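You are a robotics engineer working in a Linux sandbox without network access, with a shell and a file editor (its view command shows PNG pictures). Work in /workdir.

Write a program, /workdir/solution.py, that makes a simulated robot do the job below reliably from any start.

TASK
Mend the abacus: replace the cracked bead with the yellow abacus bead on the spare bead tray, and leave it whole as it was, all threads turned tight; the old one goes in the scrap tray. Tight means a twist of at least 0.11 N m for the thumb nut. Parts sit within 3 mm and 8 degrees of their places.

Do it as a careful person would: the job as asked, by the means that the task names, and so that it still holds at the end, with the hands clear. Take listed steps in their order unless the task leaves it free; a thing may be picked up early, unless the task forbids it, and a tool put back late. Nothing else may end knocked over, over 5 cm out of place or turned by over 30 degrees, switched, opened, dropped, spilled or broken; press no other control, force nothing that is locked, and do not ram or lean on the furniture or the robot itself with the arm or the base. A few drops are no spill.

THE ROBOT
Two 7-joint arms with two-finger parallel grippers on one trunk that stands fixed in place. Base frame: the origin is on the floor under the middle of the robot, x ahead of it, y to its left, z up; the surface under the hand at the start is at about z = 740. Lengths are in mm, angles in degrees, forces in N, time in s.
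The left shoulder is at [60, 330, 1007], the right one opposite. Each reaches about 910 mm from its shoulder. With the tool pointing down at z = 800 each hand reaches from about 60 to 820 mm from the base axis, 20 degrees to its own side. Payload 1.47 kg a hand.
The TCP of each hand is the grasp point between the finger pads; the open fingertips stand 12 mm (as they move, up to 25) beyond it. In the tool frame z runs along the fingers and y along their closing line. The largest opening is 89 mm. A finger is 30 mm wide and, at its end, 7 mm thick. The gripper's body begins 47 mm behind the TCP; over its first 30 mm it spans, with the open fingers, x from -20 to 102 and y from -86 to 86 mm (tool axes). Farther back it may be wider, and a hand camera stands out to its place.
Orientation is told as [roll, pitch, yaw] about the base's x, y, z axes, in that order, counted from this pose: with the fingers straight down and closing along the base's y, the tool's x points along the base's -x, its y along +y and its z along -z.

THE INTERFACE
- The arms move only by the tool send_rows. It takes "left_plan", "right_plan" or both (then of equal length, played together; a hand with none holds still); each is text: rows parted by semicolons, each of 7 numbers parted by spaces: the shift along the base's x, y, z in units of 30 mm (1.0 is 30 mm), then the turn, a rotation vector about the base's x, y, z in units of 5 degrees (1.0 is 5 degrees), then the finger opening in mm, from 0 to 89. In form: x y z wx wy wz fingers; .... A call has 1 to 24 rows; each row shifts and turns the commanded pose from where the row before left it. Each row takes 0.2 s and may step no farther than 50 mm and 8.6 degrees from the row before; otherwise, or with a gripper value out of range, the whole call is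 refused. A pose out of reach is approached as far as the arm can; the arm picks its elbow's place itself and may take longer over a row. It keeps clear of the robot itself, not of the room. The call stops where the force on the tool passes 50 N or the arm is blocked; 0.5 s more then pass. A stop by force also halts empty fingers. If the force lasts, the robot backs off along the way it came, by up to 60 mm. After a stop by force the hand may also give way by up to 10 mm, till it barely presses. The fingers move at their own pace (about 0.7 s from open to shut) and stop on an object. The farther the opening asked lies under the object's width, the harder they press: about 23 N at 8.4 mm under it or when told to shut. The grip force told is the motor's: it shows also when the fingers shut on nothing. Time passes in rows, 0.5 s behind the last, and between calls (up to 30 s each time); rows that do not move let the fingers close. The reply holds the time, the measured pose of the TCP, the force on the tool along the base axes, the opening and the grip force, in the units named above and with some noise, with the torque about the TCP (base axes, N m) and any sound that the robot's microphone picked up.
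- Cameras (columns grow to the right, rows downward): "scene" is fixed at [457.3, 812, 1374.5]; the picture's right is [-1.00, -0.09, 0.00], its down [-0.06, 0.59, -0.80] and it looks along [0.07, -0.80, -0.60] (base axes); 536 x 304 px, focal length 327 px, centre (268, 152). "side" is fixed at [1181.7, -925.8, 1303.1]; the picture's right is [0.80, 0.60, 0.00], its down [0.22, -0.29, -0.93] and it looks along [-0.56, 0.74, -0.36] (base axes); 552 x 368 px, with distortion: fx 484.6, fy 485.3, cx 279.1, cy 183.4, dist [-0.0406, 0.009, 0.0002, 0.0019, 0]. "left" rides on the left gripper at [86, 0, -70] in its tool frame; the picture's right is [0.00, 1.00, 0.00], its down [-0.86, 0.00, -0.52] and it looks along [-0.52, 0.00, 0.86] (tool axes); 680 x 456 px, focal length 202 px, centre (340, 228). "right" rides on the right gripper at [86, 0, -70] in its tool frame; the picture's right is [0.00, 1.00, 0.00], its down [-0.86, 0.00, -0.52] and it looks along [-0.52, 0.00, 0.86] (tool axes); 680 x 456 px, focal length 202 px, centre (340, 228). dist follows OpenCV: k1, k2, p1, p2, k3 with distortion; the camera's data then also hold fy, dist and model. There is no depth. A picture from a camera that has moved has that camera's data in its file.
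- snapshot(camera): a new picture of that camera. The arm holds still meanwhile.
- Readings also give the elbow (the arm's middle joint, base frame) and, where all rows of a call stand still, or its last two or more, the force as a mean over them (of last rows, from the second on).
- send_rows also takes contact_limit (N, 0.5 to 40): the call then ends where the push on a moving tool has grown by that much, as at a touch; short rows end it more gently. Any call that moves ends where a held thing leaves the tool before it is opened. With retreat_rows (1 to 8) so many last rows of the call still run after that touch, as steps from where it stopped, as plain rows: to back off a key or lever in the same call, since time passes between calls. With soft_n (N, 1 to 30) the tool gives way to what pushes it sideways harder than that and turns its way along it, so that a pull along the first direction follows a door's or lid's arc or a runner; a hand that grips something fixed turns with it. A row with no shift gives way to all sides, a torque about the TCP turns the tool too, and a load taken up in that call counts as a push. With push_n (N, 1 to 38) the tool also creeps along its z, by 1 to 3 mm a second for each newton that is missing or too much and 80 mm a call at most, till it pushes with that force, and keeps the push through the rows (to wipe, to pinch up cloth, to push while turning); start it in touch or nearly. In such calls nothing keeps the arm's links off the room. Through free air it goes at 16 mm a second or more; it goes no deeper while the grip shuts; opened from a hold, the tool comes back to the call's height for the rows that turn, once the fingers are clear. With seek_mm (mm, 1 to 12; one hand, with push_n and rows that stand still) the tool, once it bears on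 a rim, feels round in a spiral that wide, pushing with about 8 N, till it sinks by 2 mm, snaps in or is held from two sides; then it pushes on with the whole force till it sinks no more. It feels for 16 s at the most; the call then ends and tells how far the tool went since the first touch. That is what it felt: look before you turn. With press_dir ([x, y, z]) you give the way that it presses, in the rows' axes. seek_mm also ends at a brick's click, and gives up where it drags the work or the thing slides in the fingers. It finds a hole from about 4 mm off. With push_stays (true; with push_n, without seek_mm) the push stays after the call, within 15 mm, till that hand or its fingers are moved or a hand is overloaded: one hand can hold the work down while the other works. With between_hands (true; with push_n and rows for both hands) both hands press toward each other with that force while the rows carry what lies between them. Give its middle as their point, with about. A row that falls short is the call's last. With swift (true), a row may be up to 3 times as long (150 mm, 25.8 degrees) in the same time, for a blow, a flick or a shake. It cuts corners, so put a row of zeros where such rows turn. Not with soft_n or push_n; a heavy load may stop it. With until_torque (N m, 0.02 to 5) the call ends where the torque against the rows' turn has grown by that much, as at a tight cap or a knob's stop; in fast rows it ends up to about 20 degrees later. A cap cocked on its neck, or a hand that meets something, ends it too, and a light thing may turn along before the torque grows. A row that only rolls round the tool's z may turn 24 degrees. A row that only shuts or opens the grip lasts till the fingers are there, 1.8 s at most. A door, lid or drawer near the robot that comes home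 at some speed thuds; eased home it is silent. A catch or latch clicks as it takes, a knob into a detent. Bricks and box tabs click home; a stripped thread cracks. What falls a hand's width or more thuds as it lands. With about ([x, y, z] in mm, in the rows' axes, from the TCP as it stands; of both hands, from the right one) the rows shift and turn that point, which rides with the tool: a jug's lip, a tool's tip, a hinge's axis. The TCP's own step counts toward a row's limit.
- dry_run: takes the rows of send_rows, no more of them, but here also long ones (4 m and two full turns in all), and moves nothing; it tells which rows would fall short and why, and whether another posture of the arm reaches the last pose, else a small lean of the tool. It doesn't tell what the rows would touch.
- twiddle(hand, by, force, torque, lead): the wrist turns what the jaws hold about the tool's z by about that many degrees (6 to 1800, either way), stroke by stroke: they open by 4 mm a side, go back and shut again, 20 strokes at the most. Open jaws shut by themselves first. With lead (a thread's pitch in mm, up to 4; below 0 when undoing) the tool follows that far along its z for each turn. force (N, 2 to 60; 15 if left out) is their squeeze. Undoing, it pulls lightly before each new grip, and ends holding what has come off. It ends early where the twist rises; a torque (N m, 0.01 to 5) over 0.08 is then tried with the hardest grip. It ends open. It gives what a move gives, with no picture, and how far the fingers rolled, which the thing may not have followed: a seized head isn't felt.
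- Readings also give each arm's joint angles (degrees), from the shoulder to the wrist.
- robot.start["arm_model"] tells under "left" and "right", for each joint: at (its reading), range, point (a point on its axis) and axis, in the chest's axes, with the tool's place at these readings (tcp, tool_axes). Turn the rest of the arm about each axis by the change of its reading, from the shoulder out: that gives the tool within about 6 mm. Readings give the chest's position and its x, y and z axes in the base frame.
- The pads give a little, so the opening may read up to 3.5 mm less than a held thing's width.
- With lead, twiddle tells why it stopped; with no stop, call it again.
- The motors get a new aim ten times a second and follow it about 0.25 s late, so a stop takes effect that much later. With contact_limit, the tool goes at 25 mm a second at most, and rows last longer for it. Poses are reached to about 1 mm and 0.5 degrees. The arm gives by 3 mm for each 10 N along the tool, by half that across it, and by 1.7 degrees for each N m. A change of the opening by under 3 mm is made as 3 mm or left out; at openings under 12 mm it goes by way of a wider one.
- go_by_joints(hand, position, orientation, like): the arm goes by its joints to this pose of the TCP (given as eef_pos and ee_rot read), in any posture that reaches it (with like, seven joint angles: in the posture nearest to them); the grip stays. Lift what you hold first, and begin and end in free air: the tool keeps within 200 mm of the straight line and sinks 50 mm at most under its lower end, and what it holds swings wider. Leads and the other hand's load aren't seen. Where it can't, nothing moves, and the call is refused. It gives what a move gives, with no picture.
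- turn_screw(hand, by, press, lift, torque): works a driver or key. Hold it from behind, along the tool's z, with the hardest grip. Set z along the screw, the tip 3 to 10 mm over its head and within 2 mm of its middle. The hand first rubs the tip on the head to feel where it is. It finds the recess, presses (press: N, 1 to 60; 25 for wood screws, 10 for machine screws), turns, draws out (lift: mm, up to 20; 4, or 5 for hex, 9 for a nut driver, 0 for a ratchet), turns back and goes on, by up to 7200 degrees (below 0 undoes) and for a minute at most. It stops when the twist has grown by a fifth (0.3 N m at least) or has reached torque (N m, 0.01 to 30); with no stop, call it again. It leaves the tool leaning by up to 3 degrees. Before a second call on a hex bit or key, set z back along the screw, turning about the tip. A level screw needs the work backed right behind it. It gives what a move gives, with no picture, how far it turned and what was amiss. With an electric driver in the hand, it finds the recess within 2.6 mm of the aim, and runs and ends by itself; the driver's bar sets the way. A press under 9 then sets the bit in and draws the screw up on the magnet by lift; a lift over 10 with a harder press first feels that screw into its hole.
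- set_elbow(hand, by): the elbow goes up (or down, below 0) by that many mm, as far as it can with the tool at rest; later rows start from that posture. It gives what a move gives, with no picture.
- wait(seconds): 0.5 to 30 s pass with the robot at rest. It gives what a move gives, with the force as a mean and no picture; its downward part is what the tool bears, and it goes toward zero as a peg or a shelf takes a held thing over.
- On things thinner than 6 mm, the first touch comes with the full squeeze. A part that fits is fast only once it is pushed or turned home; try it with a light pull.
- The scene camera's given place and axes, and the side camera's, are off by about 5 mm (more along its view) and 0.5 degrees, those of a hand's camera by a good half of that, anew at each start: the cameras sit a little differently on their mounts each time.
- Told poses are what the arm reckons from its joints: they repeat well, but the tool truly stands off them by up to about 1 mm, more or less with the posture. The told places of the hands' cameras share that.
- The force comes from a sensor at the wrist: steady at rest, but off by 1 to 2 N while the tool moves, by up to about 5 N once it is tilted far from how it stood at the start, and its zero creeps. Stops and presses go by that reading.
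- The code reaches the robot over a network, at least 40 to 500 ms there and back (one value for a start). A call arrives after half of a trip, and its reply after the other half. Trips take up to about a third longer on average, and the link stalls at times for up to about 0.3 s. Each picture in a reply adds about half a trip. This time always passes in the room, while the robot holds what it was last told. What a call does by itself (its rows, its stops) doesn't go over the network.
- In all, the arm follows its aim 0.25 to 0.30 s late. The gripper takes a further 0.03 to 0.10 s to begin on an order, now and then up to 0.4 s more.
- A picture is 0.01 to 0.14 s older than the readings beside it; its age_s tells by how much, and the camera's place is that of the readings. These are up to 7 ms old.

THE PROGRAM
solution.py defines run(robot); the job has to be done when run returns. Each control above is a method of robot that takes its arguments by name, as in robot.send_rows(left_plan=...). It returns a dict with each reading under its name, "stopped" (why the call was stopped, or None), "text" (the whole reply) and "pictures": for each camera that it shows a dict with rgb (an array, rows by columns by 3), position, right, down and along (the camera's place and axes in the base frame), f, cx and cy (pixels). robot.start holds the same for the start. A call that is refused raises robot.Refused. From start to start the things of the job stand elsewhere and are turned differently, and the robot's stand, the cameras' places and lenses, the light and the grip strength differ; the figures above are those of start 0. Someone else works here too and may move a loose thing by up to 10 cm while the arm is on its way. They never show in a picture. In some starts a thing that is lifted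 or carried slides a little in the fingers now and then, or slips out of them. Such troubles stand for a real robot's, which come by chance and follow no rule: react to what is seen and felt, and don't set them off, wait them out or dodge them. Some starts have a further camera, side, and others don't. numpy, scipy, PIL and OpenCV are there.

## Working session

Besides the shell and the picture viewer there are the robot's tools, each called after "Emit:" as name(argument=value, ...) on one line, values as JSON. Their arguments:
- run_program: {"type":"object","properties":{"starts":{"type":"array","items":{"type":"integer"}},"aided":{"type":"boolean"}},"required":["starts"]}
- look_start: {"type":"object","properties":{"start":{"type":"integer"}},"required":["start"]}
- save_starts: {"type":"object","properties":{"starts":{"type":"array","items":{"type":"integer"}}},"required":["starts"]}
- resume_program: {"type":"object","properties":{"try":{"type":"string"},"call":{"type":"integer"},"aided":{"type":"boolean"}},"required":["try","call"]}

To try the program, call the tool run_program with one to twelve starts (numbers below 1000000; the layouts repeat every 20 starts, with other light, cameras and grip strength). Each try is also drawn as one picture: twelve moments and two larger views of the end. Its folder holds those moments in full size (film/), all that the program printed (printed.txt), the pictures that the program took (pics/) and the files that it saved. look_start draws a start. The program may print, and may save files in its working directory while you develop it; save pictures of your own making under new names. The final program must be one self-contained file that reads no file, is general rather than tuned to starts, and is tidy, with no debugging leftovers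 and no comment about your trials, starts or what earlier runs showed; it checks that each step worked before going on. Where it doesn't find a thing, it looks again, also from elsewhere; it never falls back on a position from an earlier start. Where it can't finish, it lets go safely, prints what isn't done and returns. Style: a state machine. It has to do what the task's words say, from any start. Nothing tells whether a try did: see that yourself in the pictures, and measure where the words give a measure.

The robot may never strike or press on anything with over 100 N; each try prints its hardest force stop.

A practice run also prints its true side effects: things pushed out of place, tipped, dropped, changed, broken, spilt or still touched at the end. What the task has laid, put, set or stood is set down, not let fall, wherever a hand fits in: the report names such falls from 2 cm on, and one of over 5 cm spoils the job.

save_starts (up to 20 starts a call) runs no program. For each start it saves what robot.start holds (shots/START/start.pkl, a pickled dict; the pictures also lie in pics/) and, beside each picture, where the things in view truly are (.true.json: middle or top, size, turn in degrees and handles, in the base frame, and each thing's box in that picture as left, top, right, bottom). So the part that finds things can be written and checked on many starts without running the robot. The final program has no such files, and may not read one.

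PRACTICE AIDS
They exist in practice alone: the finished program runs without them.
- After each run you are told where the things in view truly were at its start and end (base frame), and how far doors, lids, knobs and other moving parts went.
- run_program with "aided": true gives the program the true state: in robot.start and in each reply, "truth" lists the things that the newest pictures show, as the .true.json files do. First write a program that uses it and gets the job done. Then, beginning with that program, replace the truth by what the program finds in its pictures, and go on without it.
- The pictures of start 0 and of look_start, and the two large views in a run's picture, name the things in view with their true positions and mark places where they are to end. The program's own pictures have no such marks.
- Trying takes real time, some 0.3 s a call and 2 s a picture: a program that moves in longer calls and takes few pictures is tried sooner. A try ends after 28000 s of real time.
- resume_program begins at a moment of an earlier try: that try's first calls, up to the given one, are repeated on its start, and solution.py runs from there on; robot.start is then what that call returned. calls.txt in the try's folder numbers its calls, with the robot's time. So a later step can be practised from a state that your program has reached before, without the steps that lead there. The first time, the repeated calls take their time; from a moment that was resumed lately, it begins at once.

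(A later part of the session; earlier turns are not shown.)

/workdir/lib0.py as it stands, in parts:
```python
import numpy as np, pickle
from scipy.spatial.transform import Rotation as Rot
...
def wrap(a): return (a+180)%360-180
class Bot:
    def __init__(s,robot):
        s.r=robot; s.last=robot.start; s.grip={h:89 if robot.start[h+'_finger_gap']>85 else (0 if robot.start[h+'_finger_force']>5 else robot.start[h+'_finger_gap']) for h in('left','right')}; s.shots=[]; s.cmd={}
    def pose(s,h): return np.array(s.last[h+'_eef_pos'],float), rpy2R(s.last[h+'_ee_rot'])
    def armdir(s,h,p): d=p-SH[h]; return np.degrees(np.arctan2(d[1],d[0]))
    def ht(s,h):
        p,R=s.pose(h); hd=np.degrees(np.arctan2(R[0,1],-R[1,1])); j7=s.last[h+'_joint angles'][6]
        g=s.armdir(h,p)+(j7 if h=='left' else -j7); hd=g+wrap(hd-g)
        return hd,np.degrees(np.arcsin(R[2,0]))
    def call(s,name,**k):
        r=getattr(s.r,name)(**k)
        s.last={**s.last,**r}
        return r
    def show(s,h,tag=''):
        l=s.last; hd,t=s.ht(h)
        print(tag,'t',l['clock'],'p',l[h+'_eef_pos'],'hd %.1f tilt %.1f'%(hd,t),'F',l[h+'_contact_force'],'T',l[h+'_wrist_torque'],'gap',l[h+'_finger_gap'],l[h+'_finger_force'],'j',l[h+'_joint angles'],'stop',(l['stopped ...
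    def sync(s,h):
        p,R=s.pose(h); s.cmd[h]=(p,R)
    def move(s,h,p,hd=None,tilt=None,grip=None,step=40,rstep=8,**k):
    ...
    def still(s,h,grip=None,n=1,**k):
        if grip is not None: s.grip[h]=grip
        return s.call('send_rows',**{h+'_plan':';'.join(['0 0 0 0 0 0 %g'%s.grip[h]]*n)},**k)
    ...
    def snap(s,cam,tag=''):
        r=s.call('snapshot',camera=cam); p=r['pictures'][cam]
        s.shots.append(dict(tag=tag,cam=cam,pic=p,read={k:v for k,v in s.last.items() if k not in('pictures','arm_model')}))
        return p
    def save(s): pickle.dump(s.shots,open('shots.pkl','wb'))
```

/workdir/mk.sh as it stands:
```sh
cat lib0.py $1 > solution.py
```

View /workdir/v/a.png

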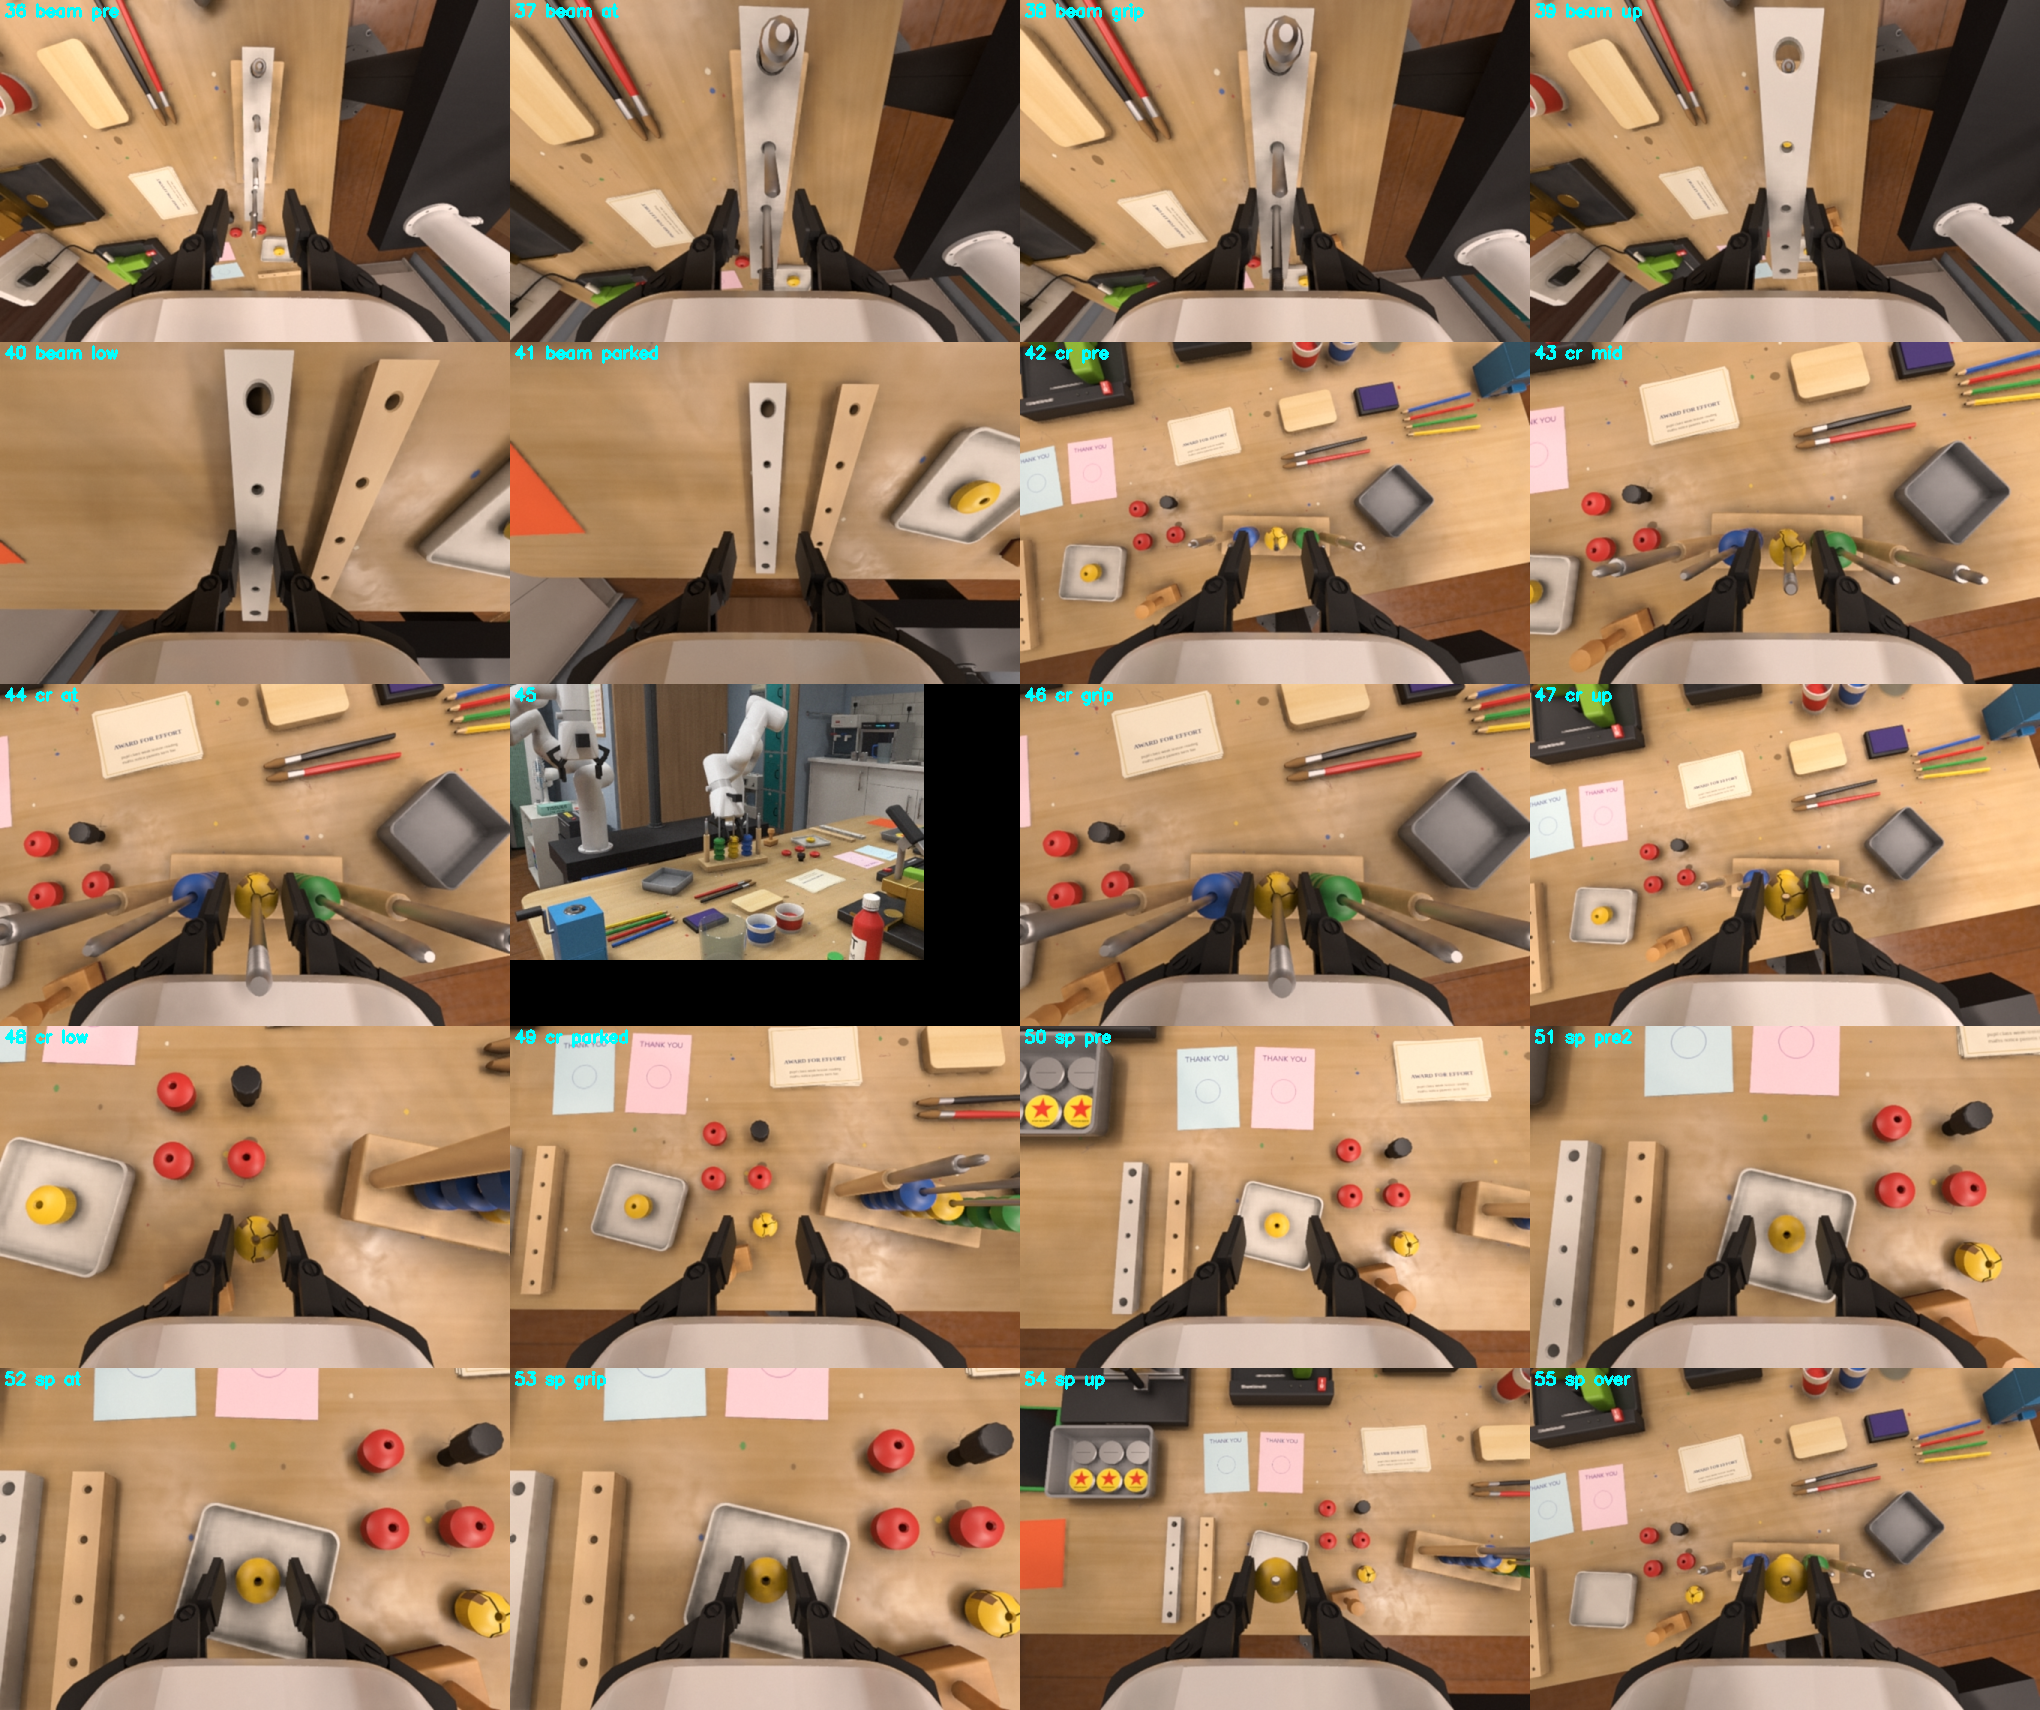

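```bash
cd /workdir; python3 - <<'E'
s=open('lib0.py').read()
s=s.replace("r=getattr(s.r,name)(**k)","t0=time.time(); c0=s.last['clock']; r=getattr(s.r,name)(**k); w=s.wall.setdefault(name,[0,0,0]); w[0]+=1; w[1]+=time.time()-t0; w[2]+=r.get('clock',c0)-c0; s.dt=time.time()-t0")
s=s.replace("s.shots=[];","s.shots=[]; s.wall={}; s.dt=0;").replace("import numpy as np, pickle","import numpy as np, pickle, time")
s=s.replace("print(tag,'t',l['clock'],","print(tag,'t',l['clock'],'w%.0f'%s.dt,")
open('lib0.py','w').write(s)
E
cat > e7.py <<'E'
def run(robot):
    b=Bot(robot); h='left'; print('wall',time.time())
    def frame():
        T=b.last['truth']; ab=[t for t in T if t['name']=='abacus base'][0]
        print('truth',ab['centre'],ab['yaw'])
        return np.array(ab['centre'])*[1,1,0],ab['yaw']+90
    c,yaw=frame()
    f=np.array([np.cos(np.radians(yaw)),np.sin(np.radians(yaw)),0]); l=np.array([-f[1],f[0],0])
    W=lambda u,v,z: c+u*l+v*f+[0,0,z]
    Z=lambda p,z: np.array([p[0],p[1],z],float)
    b.move('right',[330,-430,1050])
    ad=b.armdir(h,c)
    r=b.call('dry_run',left_plan='20 0 0 0 0 0 89'); print({k:v for k,v in r.items() if k!='truth'})
    r=b.call('dry_run',left_plan='1 0 0 0 0 0 89'); print({k:v for k,v in r.items() if k!='truth'})
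    b.move(h,Z(b.pose(h)[0],1080))
    r=b.call('go_by_joints',hand=h,position=W(0,0,1060).tolist(),orientation=[0,0,wrap(ad+180)],like=[-ad,20,0,90,0,70,0]); b.sync(h); b.show(h,'gbj'); print(r['text'][-300:])
    b.snap(h,'cal0')
    b.move(h,W(0,-30,990),yaw,0); b.snap(h,'cal1')
    b.move(h,W(0,0,980),ad-150,0,grip=42); b.snap(h,'cal2')
    b.move(h,W(0,0,940),step=5,contact_limit=4); b.show(h)
    def roll(deg,dz,per,**k):
        n=int(np.ceil(abs(deg)/per)); h0=b.ht(h)[0]
        r=b.call('send_rows',left_plan=';'.join(['0 0 %f 0 0 %f %g'%(dz/n/30,deg/n/5,b.grip[h])]*n),**k)
        p,R=b.cmd[h]; b.cmd[h]=(p+[0,0,dz],Rot.from_euler('z',deg,degrees=True).as_matrix()@R)
        if r['stopped']: b.sync(h)
        return b.ht(h)[0]-h0
    b.still(h,grip=0); b.show(h,'grip')
    for i in range(4): roll(5,0,2.5); b.show(h,'undo5')
    tot=20+roll(280,0,23.9); b.show(h,'undo flat')
    for i in range(10):
        b.still(h,grip=38); z=b.pose(h)[0][2]; roll(-300,0,23.9); b.show(h,' back'); b.still(h,grip=0)
        tot+=roll(300,0.83,23.9); b.show(h,'undo %d'%tot)
        if i>=3:
            p=b.cmd[h][0]; r=b.move(h,p+[0,0,16],step=1.5,contact_limit=2.5); b.show(h,' pull')
            if not r['stopped']: break
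            b.move(h,p)
    b.snap(h,'off'); c,_=frame(); print(b.wall)
    b.move(h,Z(b.cmd[h][0],968)); b.snap(h,'off2')
    r=b.move(h,Z(b.cmd[h][0],938),step=1.5,contact_limit=3); b.show(h,'set on')
    tot=0
    for i in range(12):
        tot+=roll(-300,0,23.9 if i<5 else 12.5,push_n=3,until_torque=0.06); b.sync(h); b.show(h,'do %d'%tot)
        if b.last['stopped']: break
        b.still(h,grip=38); roll(300,0,23.9); b.still(h,grip=0)
    for i in range(14):
        tot+=roll(-2,0,2); b.show(h,'tight %d'%tot)
        if abs(b.last[h+'_wrist_torque'][2])>0.2: break
    b.still(h,grip=45); b.move(h,Z(b.pose(h)[0],985),yaw if abs(yaw-b.ht(h)[0])<30 else None); b.snap(h,'end'); frame(); print(b.wall); print('wall',time.time())
    b.save()
E
sh mk.sh e7.py
```

```text
(no output)
```

Emit:
run_program(starts=[16,17], aided=true)

```text
start 16: the program ran to its end; ended at 201 s after 99 calls; force stops 0; side effects: none; picture: runs/009_start16/film.png
truly, at the start (base frame, mm): abacus base middle [438.0, -2.0, 830.0], turned -69.0 degrees; blue abacus bead middle [420.0, 45.0, 773.0], turned -69.0 degrees; blue abacus bead middle [420.0, 45.0, 791.0], turned -69.0 degrees; blue abacus bead middle [420.0, 45.0, 809.0], turned -69.0 degrees; blue abacus bead middle [420.0, 45.0, 827.0], turned -69.0 degrees; yellow abacus bead middle [438.0, -2.0, 773.0], turned -69.0 degrees; yellow abacus bead middle [438.0, -2.0, 791.0], turned -69.0 degrees; yellow abacus bead middle [438.0, -2.0, 809.0], turned -69.0 degrees; yellow abacus bead middle [461.0, 339.0, 753.0], turned -105.0 degrees; green abacus bead middle [456.0, -48.0, 773.0], turned -69.0 degrees; green abacus bead middle [456.0, -48.0, 791.0], turned -69.0 degrees; green abacus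 bead middle [456.0, -48.0, 809.0], turned -69.0 degrees; green abacus bead middle [456.0, -48.0, 827.0], turned -69.0 degrees; abacus beam middle [438.0, -2.0, 860.0], turned -69.0 degrees; red abacus bead middle [420.0, 45.0, 875.0], turned -69.0 degrees; red abacus bead middle [438.0, -2.0, 875.0], turned -69.0 degrees
truly, at the end (base frame, mm): abacus base middle [438.0, -1.0, 830.0], turned -67.0 degrees; blue abacus bead middle [419.0, 45.0, 773.0], turned -67.0 degrees; blue abacus bead middle [419.0, 45.0, 791.0], turned -67.0 degrees; blue abacus bead middle [419.0, 45.0, 809.0], turned -67.0 degrees; blue abacus bead middle [419.0, 45.0, 827.0], turned -67.0 degrees; yellow abacus bead middle [438.0, -1.0, 773.0], turned -67.0 degrees; yellow abacus bead middle [438.0, -1.0, 791.0], turned -67.0 degrees; yellow abacus bead middle [438.0, -1.0, 809.0], turned -67.0 degrees; yellow abacus bead middle [461.0, 339.0, 753.0], turned -105.0 degrees; green abacus bead middle [457.0, -47.0, 773.0], turned -67.0 degrees; green abacus bead middle [457.0, -47.0, 791.0], turned -67.0 degrees; green abacus bead middle [457.0, -47.0, 809.0], turned -67.0 degrees; green abacus bead middle [457.0, -47.0, 827.0], turned -67.0 degrees; abacus beam middle [438.0, -2.0, 860.0], turned -67.0 degrees; red abacus bead middle [418.0, 45.0, 875.0], turned -67.0 degrees; red abacus bead middle [438.0, -1.0, 875.0], turned -67.0 degrees
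 -191.8 tilt -0.1 F [2.5, 0.1, 2.3] T [0.2, -0.05, -0.02] gap 28.1 24.0 j [13.3, 8.4, 29.5, 111.5, -5.0, 61.2, -146.8] stop 
do -1200 t 140.4 w34 p [436.9, -1.5, 945.3] hd -191.4 tilt -0.1 F [-0.9, 1.1, 2.7] T [-0.02, 0.03, 0.02] gap 27.6 24.2 j [12.8, 8.4, 30.1, 111.8, -5.1, 61.1, -146.3] stop 
do -1500 t 150.9 w38 p [436.7, -1.1, 943.2] hd -191.6 tilt -0.3 F [-1.7, 1.3, 4.7] T [0.03, 0.07, 0.01] gap 27.6 23.9 j [12.2, 8.4, 30.7, 112.2, -5.2, 60.5, -146.4] stop 
do -1801 t 162.8 w46 p [437.0, -1.2, 940.9] hd -191.5 tilt -0.2 F [-0.4, 0.9, 3.2] T [-0.04, 0.02, 0.01] gap 27.6 24.1 j [12.0, 8.5, 30.8, 112.5, -5.2, 60.1, -146.4] stop 
do -2101 t 174.3 w46 p [437.6, -1.5, 939.7] hd -191.6 tilt -0.1 F [2.1, 1.1, 3.1] T [0.08, -0.1, 0.0] gap 27.6 23.5 j [11.9, 9.0, 31.1, 112.1, -5.8, 60.4, -146.1] stop 
do -2401 t 185.2 w44 p [437.8, -1.6, 937.5] hd -191.7 tilt -0.1 F [2.4, 1.2, 3.0] T [0.03, -0.11, 0.0] gap 27.6 23.9 j [11.7, 9.1, 31.3, 112.4, -5.8, 60.1, -146.1] stop 
do -2508 t 193.3 w22 p [436.8, -0.9, 936.0] hd 2.2 tilt -0.2 F [1.5, 0.1, 0.5] T [-0.09, -0.03, -0.03] gap 27.6 23.9 j [24.5, 8.1, 17.6, 112.8, -2.6, 59.6, 45.4] stop stopped in row 10 (left hand): the torque grew by the amount asked; the commanded pose is 
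tight -2510 t 194.2 w7 p [436.9, -0.8, 935.9] hd 0.3 tilt -0.2 F [0.9, 0.6, 0.9] T [0.06, 0.03, 0.05] gap 27.6 24.1 j [24.4, 8.1, 17.7, 112.8, -2.6, 59.5, 43.5] stop 
tight -2512 t 195.1 w8 p [436.9, -0.8, 935.9] hd -1.6 tilt -0.2 F [0.8, 0.1, 0.3] T [-0.03, 0.03, -0.03] gap 27.6 24.0 j [24.2, 8.1, 17.8, 112.8, -2.7, 59.6, 41.6] stop 
tight -2514 t 196.0 w8 p [436.9, -0.7, 935.9] hd -3.7 tilt -0.2 F [0.2, 0.8, 0.6] T [-0.23, -0.01, 0.13] gap 27.6 24.0 j [24.1, 8.1, 17.9, 112.8, -2.7, 59.6, 39.6] stop 
tight -2516 t 196.9 w8 p [436.9, -0.7, 935.9] hd -5.7 tilt -0.2 F [0.1, 1.0, 0.4] T [-0.16, -0.01, 0.17] gap 27.6 23.6 j [24.0, 8.1, 18.0, 112.8, -2.7, 59.6, 37.6] stop 
tight -2518 t 197.8 w7 p [436.9, -0.7, 935.9] hd -7.6 tilt -0.2 F [-0.3, 1.0, 0.8] T [-0.01, -0.02, 0.2] gap 27.6 24.0 j [23.9, 8.1, 18.2, 112.8, -2.7, 59.6, 35.7] stop 
tight -2520 t 198.6 w7 p [436.9, -0.6, 935.9] hd -9.6 tilt -0.2 F [0.0, 0.0, 0.4] T [-0.18, -0.03, 0.21] gap 27.6 23.8 j [23.7, 8.1, 18.3, 112.8, -2.8, 59.6, 33.6] stop 
truth [438.0, -1.0, 830.0] -67.0
{'send_rows': [90, 976.2256917953491, 196.9], 'dry_run': [2, 0.4910874366760254, 0.0], 'go_by_joints': [1, 2.5336601734161377, 3.8999999999999995], 'snapshot': [6, 4.367770671844482, 0.0]}
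wall 1798835534.7992957

start 17: the program ran to its end; ended at 167 s after 94 calls; force stops 0; side effects: none; picture: runs/009_start17/film.png
truly, at the start (base frame, mm): abacus base middle [495.0, -50.0, 830.0], turned -119.0 degrees; blue abacus bead middle [519.0, -6.0, 773.0], turned -119.0 degrees; blue abacus bead middle [519.0, -6.0, 791.0], turned -119.0 degrees; blue abacus bead middle [519.0, -6.0, 809.0], turned -119.0 degrees; blue abacus bead middle [519.0, -6.0, 827.0], turned -119.0 degrees; yellow abacus bead middle [495.0, -50.0, 773.0], turned -119.0 degrees; yellow abacus bead middle [495.0, -50.0, 791.0], turned -119.0 degrees; yellow abacus bead middle [495.0, -50.0, 809.0], turned -119.0 degrees; yellow abacus bead middle [523.0, 264.0, 753.0], turned -97.0 degrees; green abacus bead middle [470.0, -93.0, 773.0], turned -119.0 degrees; green abacus bead middle [470.0, -93.0, 791.0], turned -119.0 degrees; green abacus bead middle [470.0, -93.0, 809.0], turned -119.0 degrees; green abacus bead middle [470.0, -93.0, 827.0], turned -119.0 degrees; abacus beam middle [495.0, -50.0, 860.0], turned -119.0 degrees; red abacus bead middle [519.0, -6.0, 875.0], turned -119.0 degrees; red abacus bead middle [495.0, -50.0, 875.0], turned -119.0 degrees
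truly, at the end (base frame, mm): abacus base middle [494.0, -48.0, 830.0], turned -120.0 degrees; blue abacus bead middle [520.0, -5.0, 773.0], turned -120.0 degrees; blue abacus bead middle [520.0, -5.0, 791.0], turned -120.0 degrees; blue abacus bead middle [520.0, -5.0, 809.0], turned -120.0 degrees; blue abacus bead middle [520.0, -5.0, 827.0], turned -120.0 degrees; yellow abacus bead middle [494.0, -48.0, 773.0], turned -120.0 degrees; yellow abacus bead middle [494.0, -48.0, 791.0], turned -120.0 degrees; yellow abacus bead middle [494.0, -48.0, 809.0], turned -120.0 degrees; yellow abacus bead middle [523.0, 264.0, 753.0], turned -97.0 degrees; green abacus bead middle [469.0, -91.0, 773.0], turned -120.0 degrees; green abacus bead middle [469.0, -91.0, 791.0], turned -120.0 degrees; green abacus bead middle [469.0, -91.0, 809.0], turned -120.0 degrees; green abacus bead middle [469.0, -91.0, 827.0], turned -120.0 degrees; abacus beam middle [494.0, -48.0, 860.0], turned -120.0 degrees; red abacus bead middle [519.0, -5.0, 875.0], turned -120.0 degrees; red abacus bead middle [494.0, -48.0, 875.0], turned -120.0 degrees
8] stop 
tight -1507 t 156.0 w7 p [494.3, -49.3, 935.2] hd 102.8 tilt -0.1 F [0.1, 0.0, -0.1] T [-0.01, -0.02, 0.04] gap 27.6 28.3 j [45.4, 21.9, -5.0, 93.6, 2.0, 64.4, 142.6] stop 
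tight -1509 t 156.8 w7 p [494.3, -49.3, 935.2] hd 101.1 tilt -0.1 F [-0.7, -0.1, -0.3] T [-0.01, -0.12, 0.04] gap 27.6 27.4 j [45.2, 21.9, -4.8, 93.6, 1.9, 64.4, 141.0] stop 
tight -1511 t 157.5 w7 p [494.2, -49.3, 935.2] hd 98.8 tilt -0.1 F [-0.4, -0.1, -0.5] T [-0.03, -0.04, 0.03] gap 27.6 28.3 j [44.9, 21.9, -4.5, 93.6, 1.8, 64.4, 138.7] stop 
tight -1513 t 158.3 w6 p [494.2, -49.3, 935.1] hd 97.0 tilt -0.1 F [0.0, 0.0, -0.2] T [-0.03, 0.01, 0.04] gap 27.6 27.9 j [44.7, 21.9, -4.2, 93.6, 1.7, 64.4, 137.0] stop 
tight -1515 t 159.1 w6 p [494.2, -49.3, 935.1] hd 94.8 tilt -0.1 F [-0.3, -0.1, -0.4] T [0.01, -0.03, 0.03] gap 27.6 28.3 j [44.4, 21.9, -3.9, 93.7, 1.6, 64.4, 134.9] stop 
tight -1517 t 159.9 w6 p [494.1, -49.3, 935.1] hd 93.0 tilt -0.1 F [-0.2, -0.1, -0.3] T [0.05, -0.05, 0.03] gap 27.6 27.7 j [44.2, 21.9, -3.7, 93.7, 1.5, 64.4, 133.1] stop 
tight -1519 t 160.7 w6 p [494.1, -49.3, 935.1] hd 91.0 tilt -0.1 F [-0.4, 0.0, -0.7] T [0.04, -0.06, 0.04] gap 27.6 27.7 j [44.0, 21.8, -3.4, 93.7, 1.4, 64.4, 131.2] stop 
tight -1521 t 161.5 w6 p [494.1, -49.3, 935.1] hd 89.0 tilt -0.1 F [-0.3, 0.1, -0.4] T [0.01, -0.04, 0.05] gap 27.6 28.2 j [43.7, 21.8, -3.1, 93.7, 1.3, 64.4, 129.3] stop 
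tight -1523 t 162.2 w6 p [494.0, -49.3, 935.1] hd 87.0 tilt -0.1 F [-0.2, 0.0, -0.7] T [0.02, -0.03, 0.06] gap 27.6 27.7 j [43.5, 21.8, -2.8, 93.7, 1.2, 64.4, 127.3] stop 
tight -1525 t 163.0 w6 p [494.0, -49.3, 935.1] hd 84.8 tilt -0.1 F [-0.5, 0.1, -0.7] T [-0.01, -0.07, 0.05] gap 27.6 28.0 j [43.2, 21.8, -2.5, 93.7, 1.1, 64.4, 125.2] stop 
tight -1527 t 163.8 w6 p [494.0, -49.3, 935.1] hd 83.1 tilt -0.1 F [-0.4, 0.1, -0.5] T [-0.01, -0.06, 0.05] gap 27.6 27.9 j [43.0, 21.8, -2.3, 93.7, 1.0, 64.4, 123.6] stop 
tight -1529 t 164.6 w7 p [493.9, -49.3, 935.1] hd 81.0 tilt -0.1 F [-0.2, 0.0, -0.4] T [0.01, -0.02, 0.07] gap 27.6 27.8 j [42.8, 21.8, -1.9, 93.7, 0.9, 64.3, 121.6] stop 
tight -1531 t 165.3 w8 p [493.9, -49.3, 935.1] hd 79.0 tilt -0.1 F [-0.6, -0.3, -0.5] T [0.05, -0.07, 0.1] gap 27.6 28.3 j [42.5, 21.8, -1.7, 93.7, 0.8, 64.4, 119.6] stop 
truth [494.0, -48.0, 830.0] -120.0
{'send_rows': [85, 838.195478439331, 163.8], 'dry_run': [2, 0.6219508647918701, 0.0], 'go_by_joints': [1, 2.201692819595337, 3.4999999999999996], 'snapshot': [6, 4.177142381668091, 0.0]}
wall 1798835396.3692718
```

```bash
cd /workdir; for r in runs/009* runs/010*; do echo $r; sed -e 's/ j \[[^]]*\]//' $r/printed.txt | grep -v ^STOP | cut -c1-420 ; done
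```

```text
runs/009_start16
wall 1798834551.1161978
truth [438.0, -2.0, 830.0] -69.0
{'stopped': None, 'text': 'left hand would fall short: row 1 (row 1: the arm is stretched; short by 307.0 mm and 0.0 degrees; no clear posture reaches the last pose from here)', 'left hand would fall short': 'row 1 (row 1: the arm is stretched; short by 307.0 mm and 0.0 degrees; no clear posture reaches the last pose from here)', 'pictures': {}}
{'stopped': None, 'text': 'every row is in reach', 'every row is in reach': '', 'pictures': {}}
gbj t 7.1 w3 p [437.6, -2.6, 1060.4] hd -41.3 tilt 0.1 F [0.3, 0.0, -0.1] T [0.01, 0.05, 0.0] gap 88.8 0.1 stop 
-0.2]
right_wrist_torque: [-0.03, 0.03, 0.01]
right_finger_gap: 88.8
right_finger_force: 0.1
right_joint angles: [55.0, -64.5, -42.2, 132.7, -38.3, 101.6, -155.3]
right_elbow: [-52.9, -552.8, 1168.1]
chest position: [-0.1, -0.0, 1007.0]
chest axes: [[1.0, 0.0, 0.0], [0.0, 1.0, 0.0], [0.0, 0.0, 1.0]]
 t 19.2 w1 p [436.9, -1.5, 938.4] hd -191.3 tilt 0.0 F [0.3, 0.1, -0.1] T [-0.02, 0.04, 0.0] gap 42.3 0.1 stop 
grip t 20.8 w8 p [437.0, -1.5, 938.7] hd -191.3 tilt 0.0 F [0.0, 0.3, 0.1] T [0.07, 0.01, -0.04] gap 27.6 24.2 stop 
undo5 t 21.9 w8 p [437.0, -1.6, 938.7] hd -186.4 tilt 0.0 F [0.6, -1.2, 0.1] T [-0.07, 0.04, -0.05] gap 27.6 23.8 stop 
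undo5 t 23.0 w8 p [437.0, -1.7, 938.7] hd -181.4 tilt 0.0 F [0.2, -0.5, 0.2] T [0.04, 0.03, -0.03] gap 27.6 23.9 stop 
undo5 t 24.1 w8 p [437.0, -1.7, 938.7] hd -176.5 tilt 0.0 F [0.5, 0.0, 0.2] T [0.0, 0.05, 0.01] gap 27.6 24.3 stop 
undo5 t 25.2 w7 p [437.0, -1.8, 938.7] hd -171.4 tilt 0.0 F [0.1, 0.1, 0.1] T [-0.01, 0.0, -0.01] gap 27.6 23.8 stop 
undo flat t 28.3 w25 p [436.2, -0.6, 939.4] hd 109.0 tilt 0.1 F [-1.5, 2.3, 3.1] T [-0.01, 0.02, -0.03] gap 27.6 23.9 stop 
 back t 33.1 w2 p [436.8, -2.1, 939.0] hd -191.8 tilt -0.1 F [0.3, 0.1, 0.2] T [-0.01, 0.06, 0.01] gap 38.0 0.0 stop 
undo 600 t 37.5 w28 p [437.1, -2.1, 939.7] hd 108.6 tilt -0.1 F [-0.7, -0.4, 0.1] T [-0.01, 0.0, 0.02] gap 27.1 23.6 stop 
 back t 41.8 w2 p [436.8, -2.0, 940.0] hd -191.6 tilt -0.1 F [0.2, 0.1, 0.1] T [-0.01, 0.04, 0.01] gap 38.0 0.1 stop 
undo 901 t 46.2 w24 p [438.7, -1.4, 941.1] hd 109.0 tilt -0.2 F [2.2, -1.6, -0.5] T [-0.02, 0.05, -0.02] gap 27.6 23.9 stop 
 back t 50.6 w2 p [436.8, -2.0, 941.7] hd -191.6 tilt -0.2 F [0.2, 0.5, 0.1] T [-0.05, 0.04, 0.0] gap 38.0 0.2 stop 
undo 1201 t 55.0 w24 p [435.1, -1.4, 942.7] hd 108.6 tilt 0.1 F [-1.9, 1.9, 1.4] T [0.05, 0.15, -0.02] gap 27.6 24.7 stop 
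 back t 59.4 w2 p [436.8, -2.2, 942.9] hd -191.6 tilt -0.2 F [0.4, 0.0, 0.2] T [0.01, 0.05, 0.0] gap 38.0 0.1 stop 
undo 1501 t 63.9 w24 p [437.9, -1.9, 943.6] hd 109.0 tilt -0.2 F [2.5, -2.2, -0.1] T [0.01, -0.01, -0.01] gap 27.6 23.5 stop 
 pull t 65.2 w9 p [436.7, -0.7, 943.7] hd 108.9 tilt 0.0 F [-1.6, 2.6, 0.1] T [0.02, 0.06, 0.01] gap 27.6 24.0 stop stopped in row 3 (left hand): the force on the tool changed by as much as was asked; the c
 back t 70.5 w3 p [437.2, -1.2, 943.6] hd -191.8 tilt -0.1 F [0.2, 0.0, 0.2] T [0.01, 0.03, 0.0] gap 38.0 0.0 stop 
undo 1801 t 74.8 w32 p [436.0, -2.5, 944.7] hd 108.6 tilt 0.1 F [-2.6, -0.6, 1.5] T [-0.06, 0.31, 0.02] gap 27.6 24.4 stop 
 pull t 76.1 w11 p [436.4, -1.5, 944.5] hd 108.6 tilt 0.2 F [-0.7, 1.7, -0.9] T [0.14, -0.11, 0.02] gap 27.6 23.9 stop stopped in row 3 (left hand): the force on the tool changed by as much as was asked; the c
 back t 81.3 w3 p [437.2, -1.5, 943.9] hd -191.5 tilt -0.2 F [0.2, 0.0, 0.2] T [-0.01, 0.03, -0.01] gap 38.0 0.0 stop 
undo 2101 t 85.7 w29 p [437.6, -1.9, 945.7] hd 108.9 tilt -0.1 F [2.1, -1.6, -0.4] T [-0.03, 0.0, 0.0] gap 27.6 24.3 stop 
 pull t 86.9 w10 p [436.8, -1.0, 945.5] hd 108.7 tilt 0.0 F [-1.7, 2.5, 0.0] T [0.03, 0.11, -0.02] gap 27.6 24.4 stop stopped in row 3 (left hand): the force on the tool changed by as much as was asked; the c
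 back t 92.2 w2 p [437.5, -1.8, 945.2] hd -191.8 tilt 0.0 F [0.1, 0.0, 0.4] T [0.01, 0.02, -0.01] gap 38.0 0.0 stop 
undo 2402 t 96.6 w34 p [436.8, -1.7, 946.5] hd 108.6 tilt -0.0 F [-1.0, -0.9, 0.3] T [-0.03, 0.02, -0.01] gap 27.6 23.4 stop 
 pull t 99.5 w18 p [436.8, -1.7, 963.7] hd 108.4 tilt 0.0 F [0.0, 0.1, 0.4] T [0.0, 0.01, -0.02] gap 27.6 24.0 stop 
truth [433.0, -1.0, 830.0] -61.0
{'send_rows': [47, 425.999388217926, 95.6], 'dry_run': [2, 0.4910874366760254, 0.0], 'go_by_joints': [1, 2.5336601734161377, 3.8999999999999995], 'snapshot': [4, 2.879851818084717, 0.0]}
set on t 104.7 w10 p [437.3, -1.4, 950.8] hd 108.4 tilt 0.0 F [-0.1, 0.3, 0.8] T [-0.02, 0.01, 0.0] gap 27.6 23.9 stop stopped in row 15 (left hand): the force on the tool changed by as much as was asked; the 
do -300 t 108.4 w36 p [437.0, -1.0, 949.6] hd -191.8 tilt 0.1 F [-0.3, -0.2, 1.0] T [0.0, 0.08, -0.01] gap 27.6 23.9 stop 
do -600 t 119.9 w53 p [438.1, -0.6, 949.2] hd -191.4 tilt -0.1 F [1.2, 3.3, 3.5] T [0.14, -0.1, 0.0] gap 27.6 24.1 stop 
do -900 t 130.3 w36 p [438.2, -1.7, 946.2] hd -191.8 tilt -0.1 F [2.5, 0.1, 2.3] T [0.2, -0.05, -0.02] gap 28.1 24.0 stop 
do -1200 t 140.4 w34 p [436.9, -1.5, 945.3] hd -191.4 tilt -0.1 F [-0.9, 1.1, 2.7] T [-0.02, 0.03, 0.02] gap 27.6 24.2 stop 
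do -1500 t 150.9 w38 p [436.7, -1.1, 943.2] hd -191.6 tilt -0.3 F [-1.7, 1.3, 4.7] T [0.03, 0.07, 0.01] gap 27.6 23.9 stop 
do -1801 t 162.8 w46 p [437.0, -1.2, 940.9] hd -191.5 tilt -0.2 F [-0.4, 0.9, 3.2] T [-0.04, 0.02, 0.01] gap 27.6 24.1 stop 
do -2101 t 174.3 w46 p [437.6, -1.5, 939.7] hd -191.6 tilt -0.1 F [2.1, 1.1, 3.1] T [0.08, -0.1, 0.0] gap 27.6 23.5 stop 
do -2401 t 185.2 w44 p [437.8, -1.6, 937.5] hd -191.7 tilt -0.1 F [2.4, 1.2, 3.0] T [0.03, -0.11, 0.0] gap 27.6 23.9 stop 
do -2508 t 193.3 w22 p [436.8, -0.9, 936.0] hd 2.2 tilt -0.2 F [1.5, 0.1, 0.5] T [-0.09, -0.03, -0.03] gap 27.6 23.9 stop stopped in row 10 (left hand): the torque grew by the amount asked; the commanded pose is 
tight -2510 t 194.2 w7 p [436.9, -0.8, 935.9] hd 0.3 tilt -0.2 F [0.9, 0.6, 0.9] T [0.06, 0.03, 0.05] gap 27.6 24.1 stop 
tight -2512 t 195.1 w8 p [436.9, -0.8, 935.9] hd -1.6 tilt -0.2 F [0.8, 0.1, 0.3] T [-0.03, 0.03, -0.03] gap 27.6 24.0 stop 
tight -2514 t 196.0 w8 p [436.9, -0.7, 935.9] hd -3.7 tilt -0.2 F [0.2, 0.8, 0.6] T [-0.23, -0.01, 0.13] gap 27.6 24.0 stop 
tight -2516 t 196.9 w8 p [436.9, -0.7, 935.9] hd -5.7 tilt -0.2 F [0.1, 1.0, 0.4] T [-0.16, -0.01, 0.17] gap 27.6 23.6 stop 
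tight -2518 t 197.8 w7 p [436.9, -0.7, 935.9] hd -7.6 tilt -0.2 F [-0.3, 1.0, 0.8] T [-0.01, -0.02, 0.2] gap 27.6 24.0 stop 
tight -2520 t 198.6 w7 p [436.9, -0.6, 935.9] hd -9.6 tilt -0.2 F [0.0, 0.0, 0.4] T [-0.18, -0.03, 0.21] gap 27.6 23.8 stop 
truth [438.0, -1.0, 830.0] -67.0
{'send_rows': [90, 976.2256917953491, 196.9], 'dry_run': [2, 0.4910874366760254, 0.0], 'go_by_joints': [1, 2.5336601734161377, 3.8999999999999995], 'snapshot': [6, 4.367770671844482, 0.0]}
wall 1798835534.7992957
runs/009_start17
wall 1798834551.1167095
truth [495.0, -50.0, 830.0] -119.0
{'stopped': None, 'text': 'left hand would fall short: row 1 (row 1: the arm is stretched; short by 331.0 mm and 0.0 degrees; no clear posture reaches the last pose from here)', 'left hand would fall short': 'row 1 (row 1: the arm is stretched; short by 331.0 mm and 0.0 degrees; no clear posture reaches the last pose from here)', 'pictures': {}}
{'stopped': None, 'text': 'every row is in reach', 'every row is in reach': '', 'pictures': {}}
gbj t 6.6 w2 p [494.8, -50.4, 1059.7] hd -40.9 tilt 0.0 F [-0.2, 0.3, -0.3] T [-0.04, -0.04, -0.01] gap 88.7 0.1 stop 
, -0.1]
right_wrist_torque: [-0.01, 0.06, 0.01]
right_finger_gap: 88.7
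right_finger_force: 0.1
right_joint angles: [48.5, -59.6, -40.8, 133.4, -34.6, 97.2, -160.1]
right_elbow: [-67.8, -526.9, 1189.9]
chest position: [-0.0, 0.1, 1006.9]
chest axes: [[1.0, 0.0, 0.0], [0.0, 1.0, 0.0], [0.0, 0.0, 1.0]]
 t 14.9 w1 p [494.2, -49.9, 939.6] hd -191.4 tilt -0.1 F [-0.4, 0.0, -0.4] T [0.0, -0.06, 0.01] gap 41.9 0.1 stop 
grip t 16.1 w5 p [494.3, -50.2, 940.0] hd -191.4 tilt -0.1 F [-0.5, -0.5, -0.1] T [0.08, -0.08, -0.04] gap 27.6 27.9 stop 
undo5 t 17.1 w7 p [494.3, -50.2, 940.0] hd -186.6 tilt -0.1 F [-0.4, -0.1, -0.1] T [0.05, -0.08, -0.01] gap 27.6 28.0 stop 
undo5 t 18.1 w8 p [494.3, -50.2, 940.0] hd -181.4 tilt -0.1 F [0.1, -0.2, -0.1] T [0.01, -0.02, -0.01] gap 27.6 27.4 stop 
undo5 t 19.1 w7 p [494.3, -50.2, 940.0] hd -176.6 tilt -0.1 F [-0.3, -0.4, -0.1] T [0.03, -0.04, -0.01] gap 27.6 28.2 stop 
undo5 t 20.1 w6 p [494.3, -50.3, 940.0] hd -171.3 tilt -0.1 F [-0.3, 0.2, 0.2] T [-0.04, -0.07, 0.0] gap 27.6 28.0 stop 
undo flat t 23.2 w24 p [494.4, -49.8, 940.8] hd 108.9 tilt -0.1 F [-0.4, -0.3, 2.9] T [0.09, -0.03, 0.0] gap 27.6 28.0 stop 
 back t 27.4 w2 p [493.8, -49.6, 939.6] hd -191.8 tilt -0.2 F [-0.4, -0.4, -0.1] T [0.06, -0.07, 0.01] gap 38.1 0.1 stop 
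undo 600 t 31.6 w24 p [494.0, -49.4, 940.4] hd 108.7 tilt -0.3 F [-1.3, 0.0, 0.7] T [-0.01, -0.08, 0.02] gap 27.6 28.1 stop 
 back t 35.7 w2 p [493.8, -49.9, 940.3] hd -191.6 tilt -0.3 F [-0.7, 0.1, 0.0] T [-0.01, -0.11, 0.0] gap 38.1 0.0 stop 
undo 900 t 40.6 w29 p [494.1, -49.4, 941.5] hd 108.5 tilt -0.2 F [0.3, -0.6, -1.8] T [-0.01, 0.0, 0.03] gap 27.6 27.9 stop 
 back t 45.5 w2 p [494.8, -49.4, 943.1] hd -191.8 tilt -0.2 F [0.4, -0.1, 0.0] T [0.0, 0.02, 0.01] gap 38.1 0.1 stop 
undo 1200 t 49.7 w24 p [493.9, -49.5, 942.6] hd 108.6 tilt -0.1 F [-1.2, -0.1, -1.7] T [0.0, -0.09, 0.02] gap 27.6 28.0 stop 
 back t 53.9 w2 p [494.1, -49.3, 943.3] hd -191.6 tilt -0.2 F [-0.4, 0.1, -0.1] T [0.0, -0.07, 0.01] gap 38.1 0.0 stop 
undo 1500 t 58.2 w22 p [494.2, -49.8, 944.3] hd 108.6 tilt -0.3 F [-0.4, -0.2, -0.5] T [0.06, -0.05, -0.01] gap 27.6 28.4 stop 
 pull t 59.4 w8 p [493.9, -49.7, 944.3] hd 108.5 tilt -0.3 F [-1.2, 0.2, -0.9] T [0.04, -0.02, 0.01] gap 27.6 27.9 stop stopped in row 3 (left hand): the force on the tool changed by as much as was asked; the c
 back t 64.3 w2 p [494.5, -49.5, 943.8] hd -191.6 tilt -0.3 F [-0.4, 0.5, -0.1] T [-0.06, -0.07, 0.01] gap 38.1 0.0 stop 
undo 1800 t 68.5 w28 p [493.9, -49.7, 944.4] hd 108.7 tilt -0.3 F [-0.2, -0.2, 0.1] T [0.0, 0.0, 0.01] gap 27.6 27.4 stop 
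 pull t 69.6 w10 p [493.8, -49.6, 944.4] hd 108.5 tilt -0.3 F [-0.8, 0.1, -0.6] T [0.02, -0.04, 0.03] gap 27.6 27.6 stop stopped in row 3 (left hand): the force on the tool changed by as much as was asked; the c
 back t 74.5 w3 p [493.9, -50.0, 943.4] hd -191.9 tilt -0.3 F [-0.4, 0.1, -0.8] T [0.0, -0.06, 0.01] gap 38.1 0.0 stop 
undo 2100 t 79.4 w38 p [493.1, -49.8, 944.7] hd 108.4 tilt -0.3 F [-0.1, -1.5, -2.4] T [0.03, -0.01, 0.01] gap 27.6 28.1 stop 
 pull t 80.7 w10 p [494.0, -49.0, 944.6] hd 108.5 tilt -0.1 F [0.4, 0.4, -5.5] T [0.0, -0.02, 0.02] gap 27.6 27.8 stop stopped in row 4 (left hand): the force on the tool changed by as much as was asked; the c
 back t 87.4 w2 p [494.3, -49.5, 945.3] hd -191.9 tilt -0.2 F [-0.1, -0.1, -0.6] T [0.01, -0.03, 0.01] gap 38.1 0.1 stop 
undo 2399 t 91.7 w29 p [493.9, -49.4, 946.8] hd 108.5 tilt -0.2 F [-0.1, 0.2, -0.2] T [0.03, -0.05, 0.01] gap 27.6 27.6 stop 
 pull t 94.4 w8 p [494.1, -49.8, 963.4] hd 108.6 tilt -0.2 F [-0.2, -0.2, -0.4] T [0.03, -0.05, 0.0] gap 27.6 27.9 stop 
truth [494.0, -49.0, 830.0] -120.0
{'send_rows': [46, 393.4667704105377, 90.9], 'dry_run': [2, 0.6219508647918701, 0.0], 'go_by_joints': [1, 2.201692819595337, 3.4999999999999996], 'snapshot': [4, 2.8286972045898438, 0.0]}
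set on t 99.3 w9 p [494.3, -49.7, 948.5] hd 108.6 tilt -0.1 F [-0.2, 0.5, -0.2] T [0.0, -0.04, 0.01] gap 27.6 28.2 stop stopped in row 17 (left hand): the force on the tool changed by as much as was asked; the 
do -300 t 104.8 w50 p [494.7, -48.7, 945.0] hd -191.8 tilt -0.4 F [-0.4, 2.6, 3.2] T [-0.02, -0.04, 0.03] gap 27.6 27.8 stop 
do -600 t 115.4 w44 p [494.8, -49.1, 942.4] hd -191.6 tilt -0.3 F [-0.1, 2.6, 4.0] T [0.02, 0.02, 0.03] gap 27.6 27.8 stop 
do -901 t 126.9 w55 p [494.9, -49.2, 940.3] hd -191.7 tilt -0.1 F [0.6, 2.7, 3.7] T [0.16, -0.05, 0.03] gap 27.6 27.9 stop 
do -1201 t 136.8 w30 p [496.2, -48.8, 938.0] hd -191.5 tilt -0.3 F [2.3, 2.3, 2.5] T [-0.14, -0.13, 0.03] gap 27.3 28.3 stop 
do -1501 t 147.8 w43 p [495.4, -48.7, 935.7] hd -191.6 tilt -0.1 F [2.1, 2.4, 2.8] T [-0.09, -0.09, 0.03] gap 27.6 27.9 stop 
do -1503 t 154.4 w9 p [494.4, -49.3, 935.2] hd 107.1 tilt -0.1 F [0.5, 0.0, 0.6] T [0.0, -0.02, 0.03] gap 27.6 27.6 stop stopped in row 2 (left hand): the torque grew by the amount asked; the commanded pose is n
tight -1505 t 155.2 w6 p [494.3, -49.3, 935.2] hd 105.1 tilt -0.1 F [0.0, -0.2, 0.2] T [0.03, -0.1, 0.02] gap 27.6 28.1 stop 
tight -1507 t 156.0 w7 p [494.3, -49.3, 935.2] hd 102.8 tilt -0.1 F [0.1, 0.0, -0.1] T [-0.01, -0.02, 0.04] gap 27.6 28.3 stop 
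tight -1509 t 156.8 w7 p [494.3, -49.3, 935.2] hd 101.1 tilt -0.1 F [-0.7, -0.1, -0.3] T [-0.01, -0.12, 0.04] gap 27.6 27.4 stop 
tight -1511 t 157.5 w7 p [494.2, -49.3, 935.2] hd 98.8 tilt -0.1 F [-0.4, -0.1, -0.5] T [-0.03, -0.04, 0.03] gap 27.6 28.3 stop 
tight -1513 t 158.3 w6 p [494.2, -49.3, 935.1] hd 97.0 tilt -0.1 F [0.0, 0.0, -0.2] T [-0.03, 0.01, 0.04] gap 27.6 27.9 stop 
tight -1515 t 159.1 w6 p [494.2, -49.3, 935.1] hd 94.8 tilt -0.1 F [-0.3, -0.1, -0.4] T [0.01, -0.03, 0.03] gap 27.6 28.3 stop 
tight -1517 t 159.9 w6 p [494.1, -49.3, 935.1] hd 93.0 tilt -0.1 F [-0.2, -0.1, -0.3] T [0.05, -0.05, 0.03] gap 27.6 27.7 stop 
tight -1519 t 160.7 w6 p [494.1, -49.3, 935.1] hd 91.0 tilt -0.1 F [-0.4, 0.0, -0.7] T [0.04, -0.06, 0.04] gap 27.6 27.7 stop 
tight -1521 t 161.5 w6 p [494.1, -49.3, 935.1] hd 89.0 tilt -0.1 F [-0.3, 0.1, -0.4] T [0.01, -0.04, 0.05] gap 27.6 28.2 stop 
tight -1523 t 162.2 w6 p [494.0, -49.3, 935.1] hd 87.0 tilt -0.1 F [-0.2, 0.0, -0.7] T [0.02, -0.03, 0.06] gap 27.6 27.7 stop 
tight -1525 t 163.0 w6 p [494.0, -49.3, 935.1] hd 84.8 tilt -0.1 F [-0.5, 0.1, -0.7] T [-0.01, -0.07, 0.05] gap 27.6 28.0 stop 
tight -1527 t 163.8 w6 p [494.0, -49.3, 935.1] hd 83.1 tilt -0.1 F [-0.4, 0.1, -0.5] T [-0.01, -0.06, 0.05] gap 27.6 27.9 stop 
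tight -1529 t 164.6 w7 p [493.9, -49.3, 935.1] hd 81.0 tilt -0.1 F [-0.2, 0.0, -0.4] T [0.01, -0.02, 0.07] gap 27.6 27.8 stop 
tight -1531 t 165.3 w8 p [493.9, -49.3, 935.1] hd 79.0 tilt -0.1 F [-0.6, -0.3, -0.5] T [0.05, -0.07, 0.1] gap 27.6 28.3 stop 
truth [494.0, -48.0, 830.0] -120.0
{'send_rows': [85, 838.195478439331, 163.8], 'dry_run': [2, 0.6219508647918701, 0.0], 'go_by_joints': [1, 2.201692819595337, 3.4999999999999996], 'snapshot': [6, 4.177142381668091, 0.0]}
wall 1798835396.3692718
runs/010*sed: can't read runs/010*/printed.txt: No such file or directory
```

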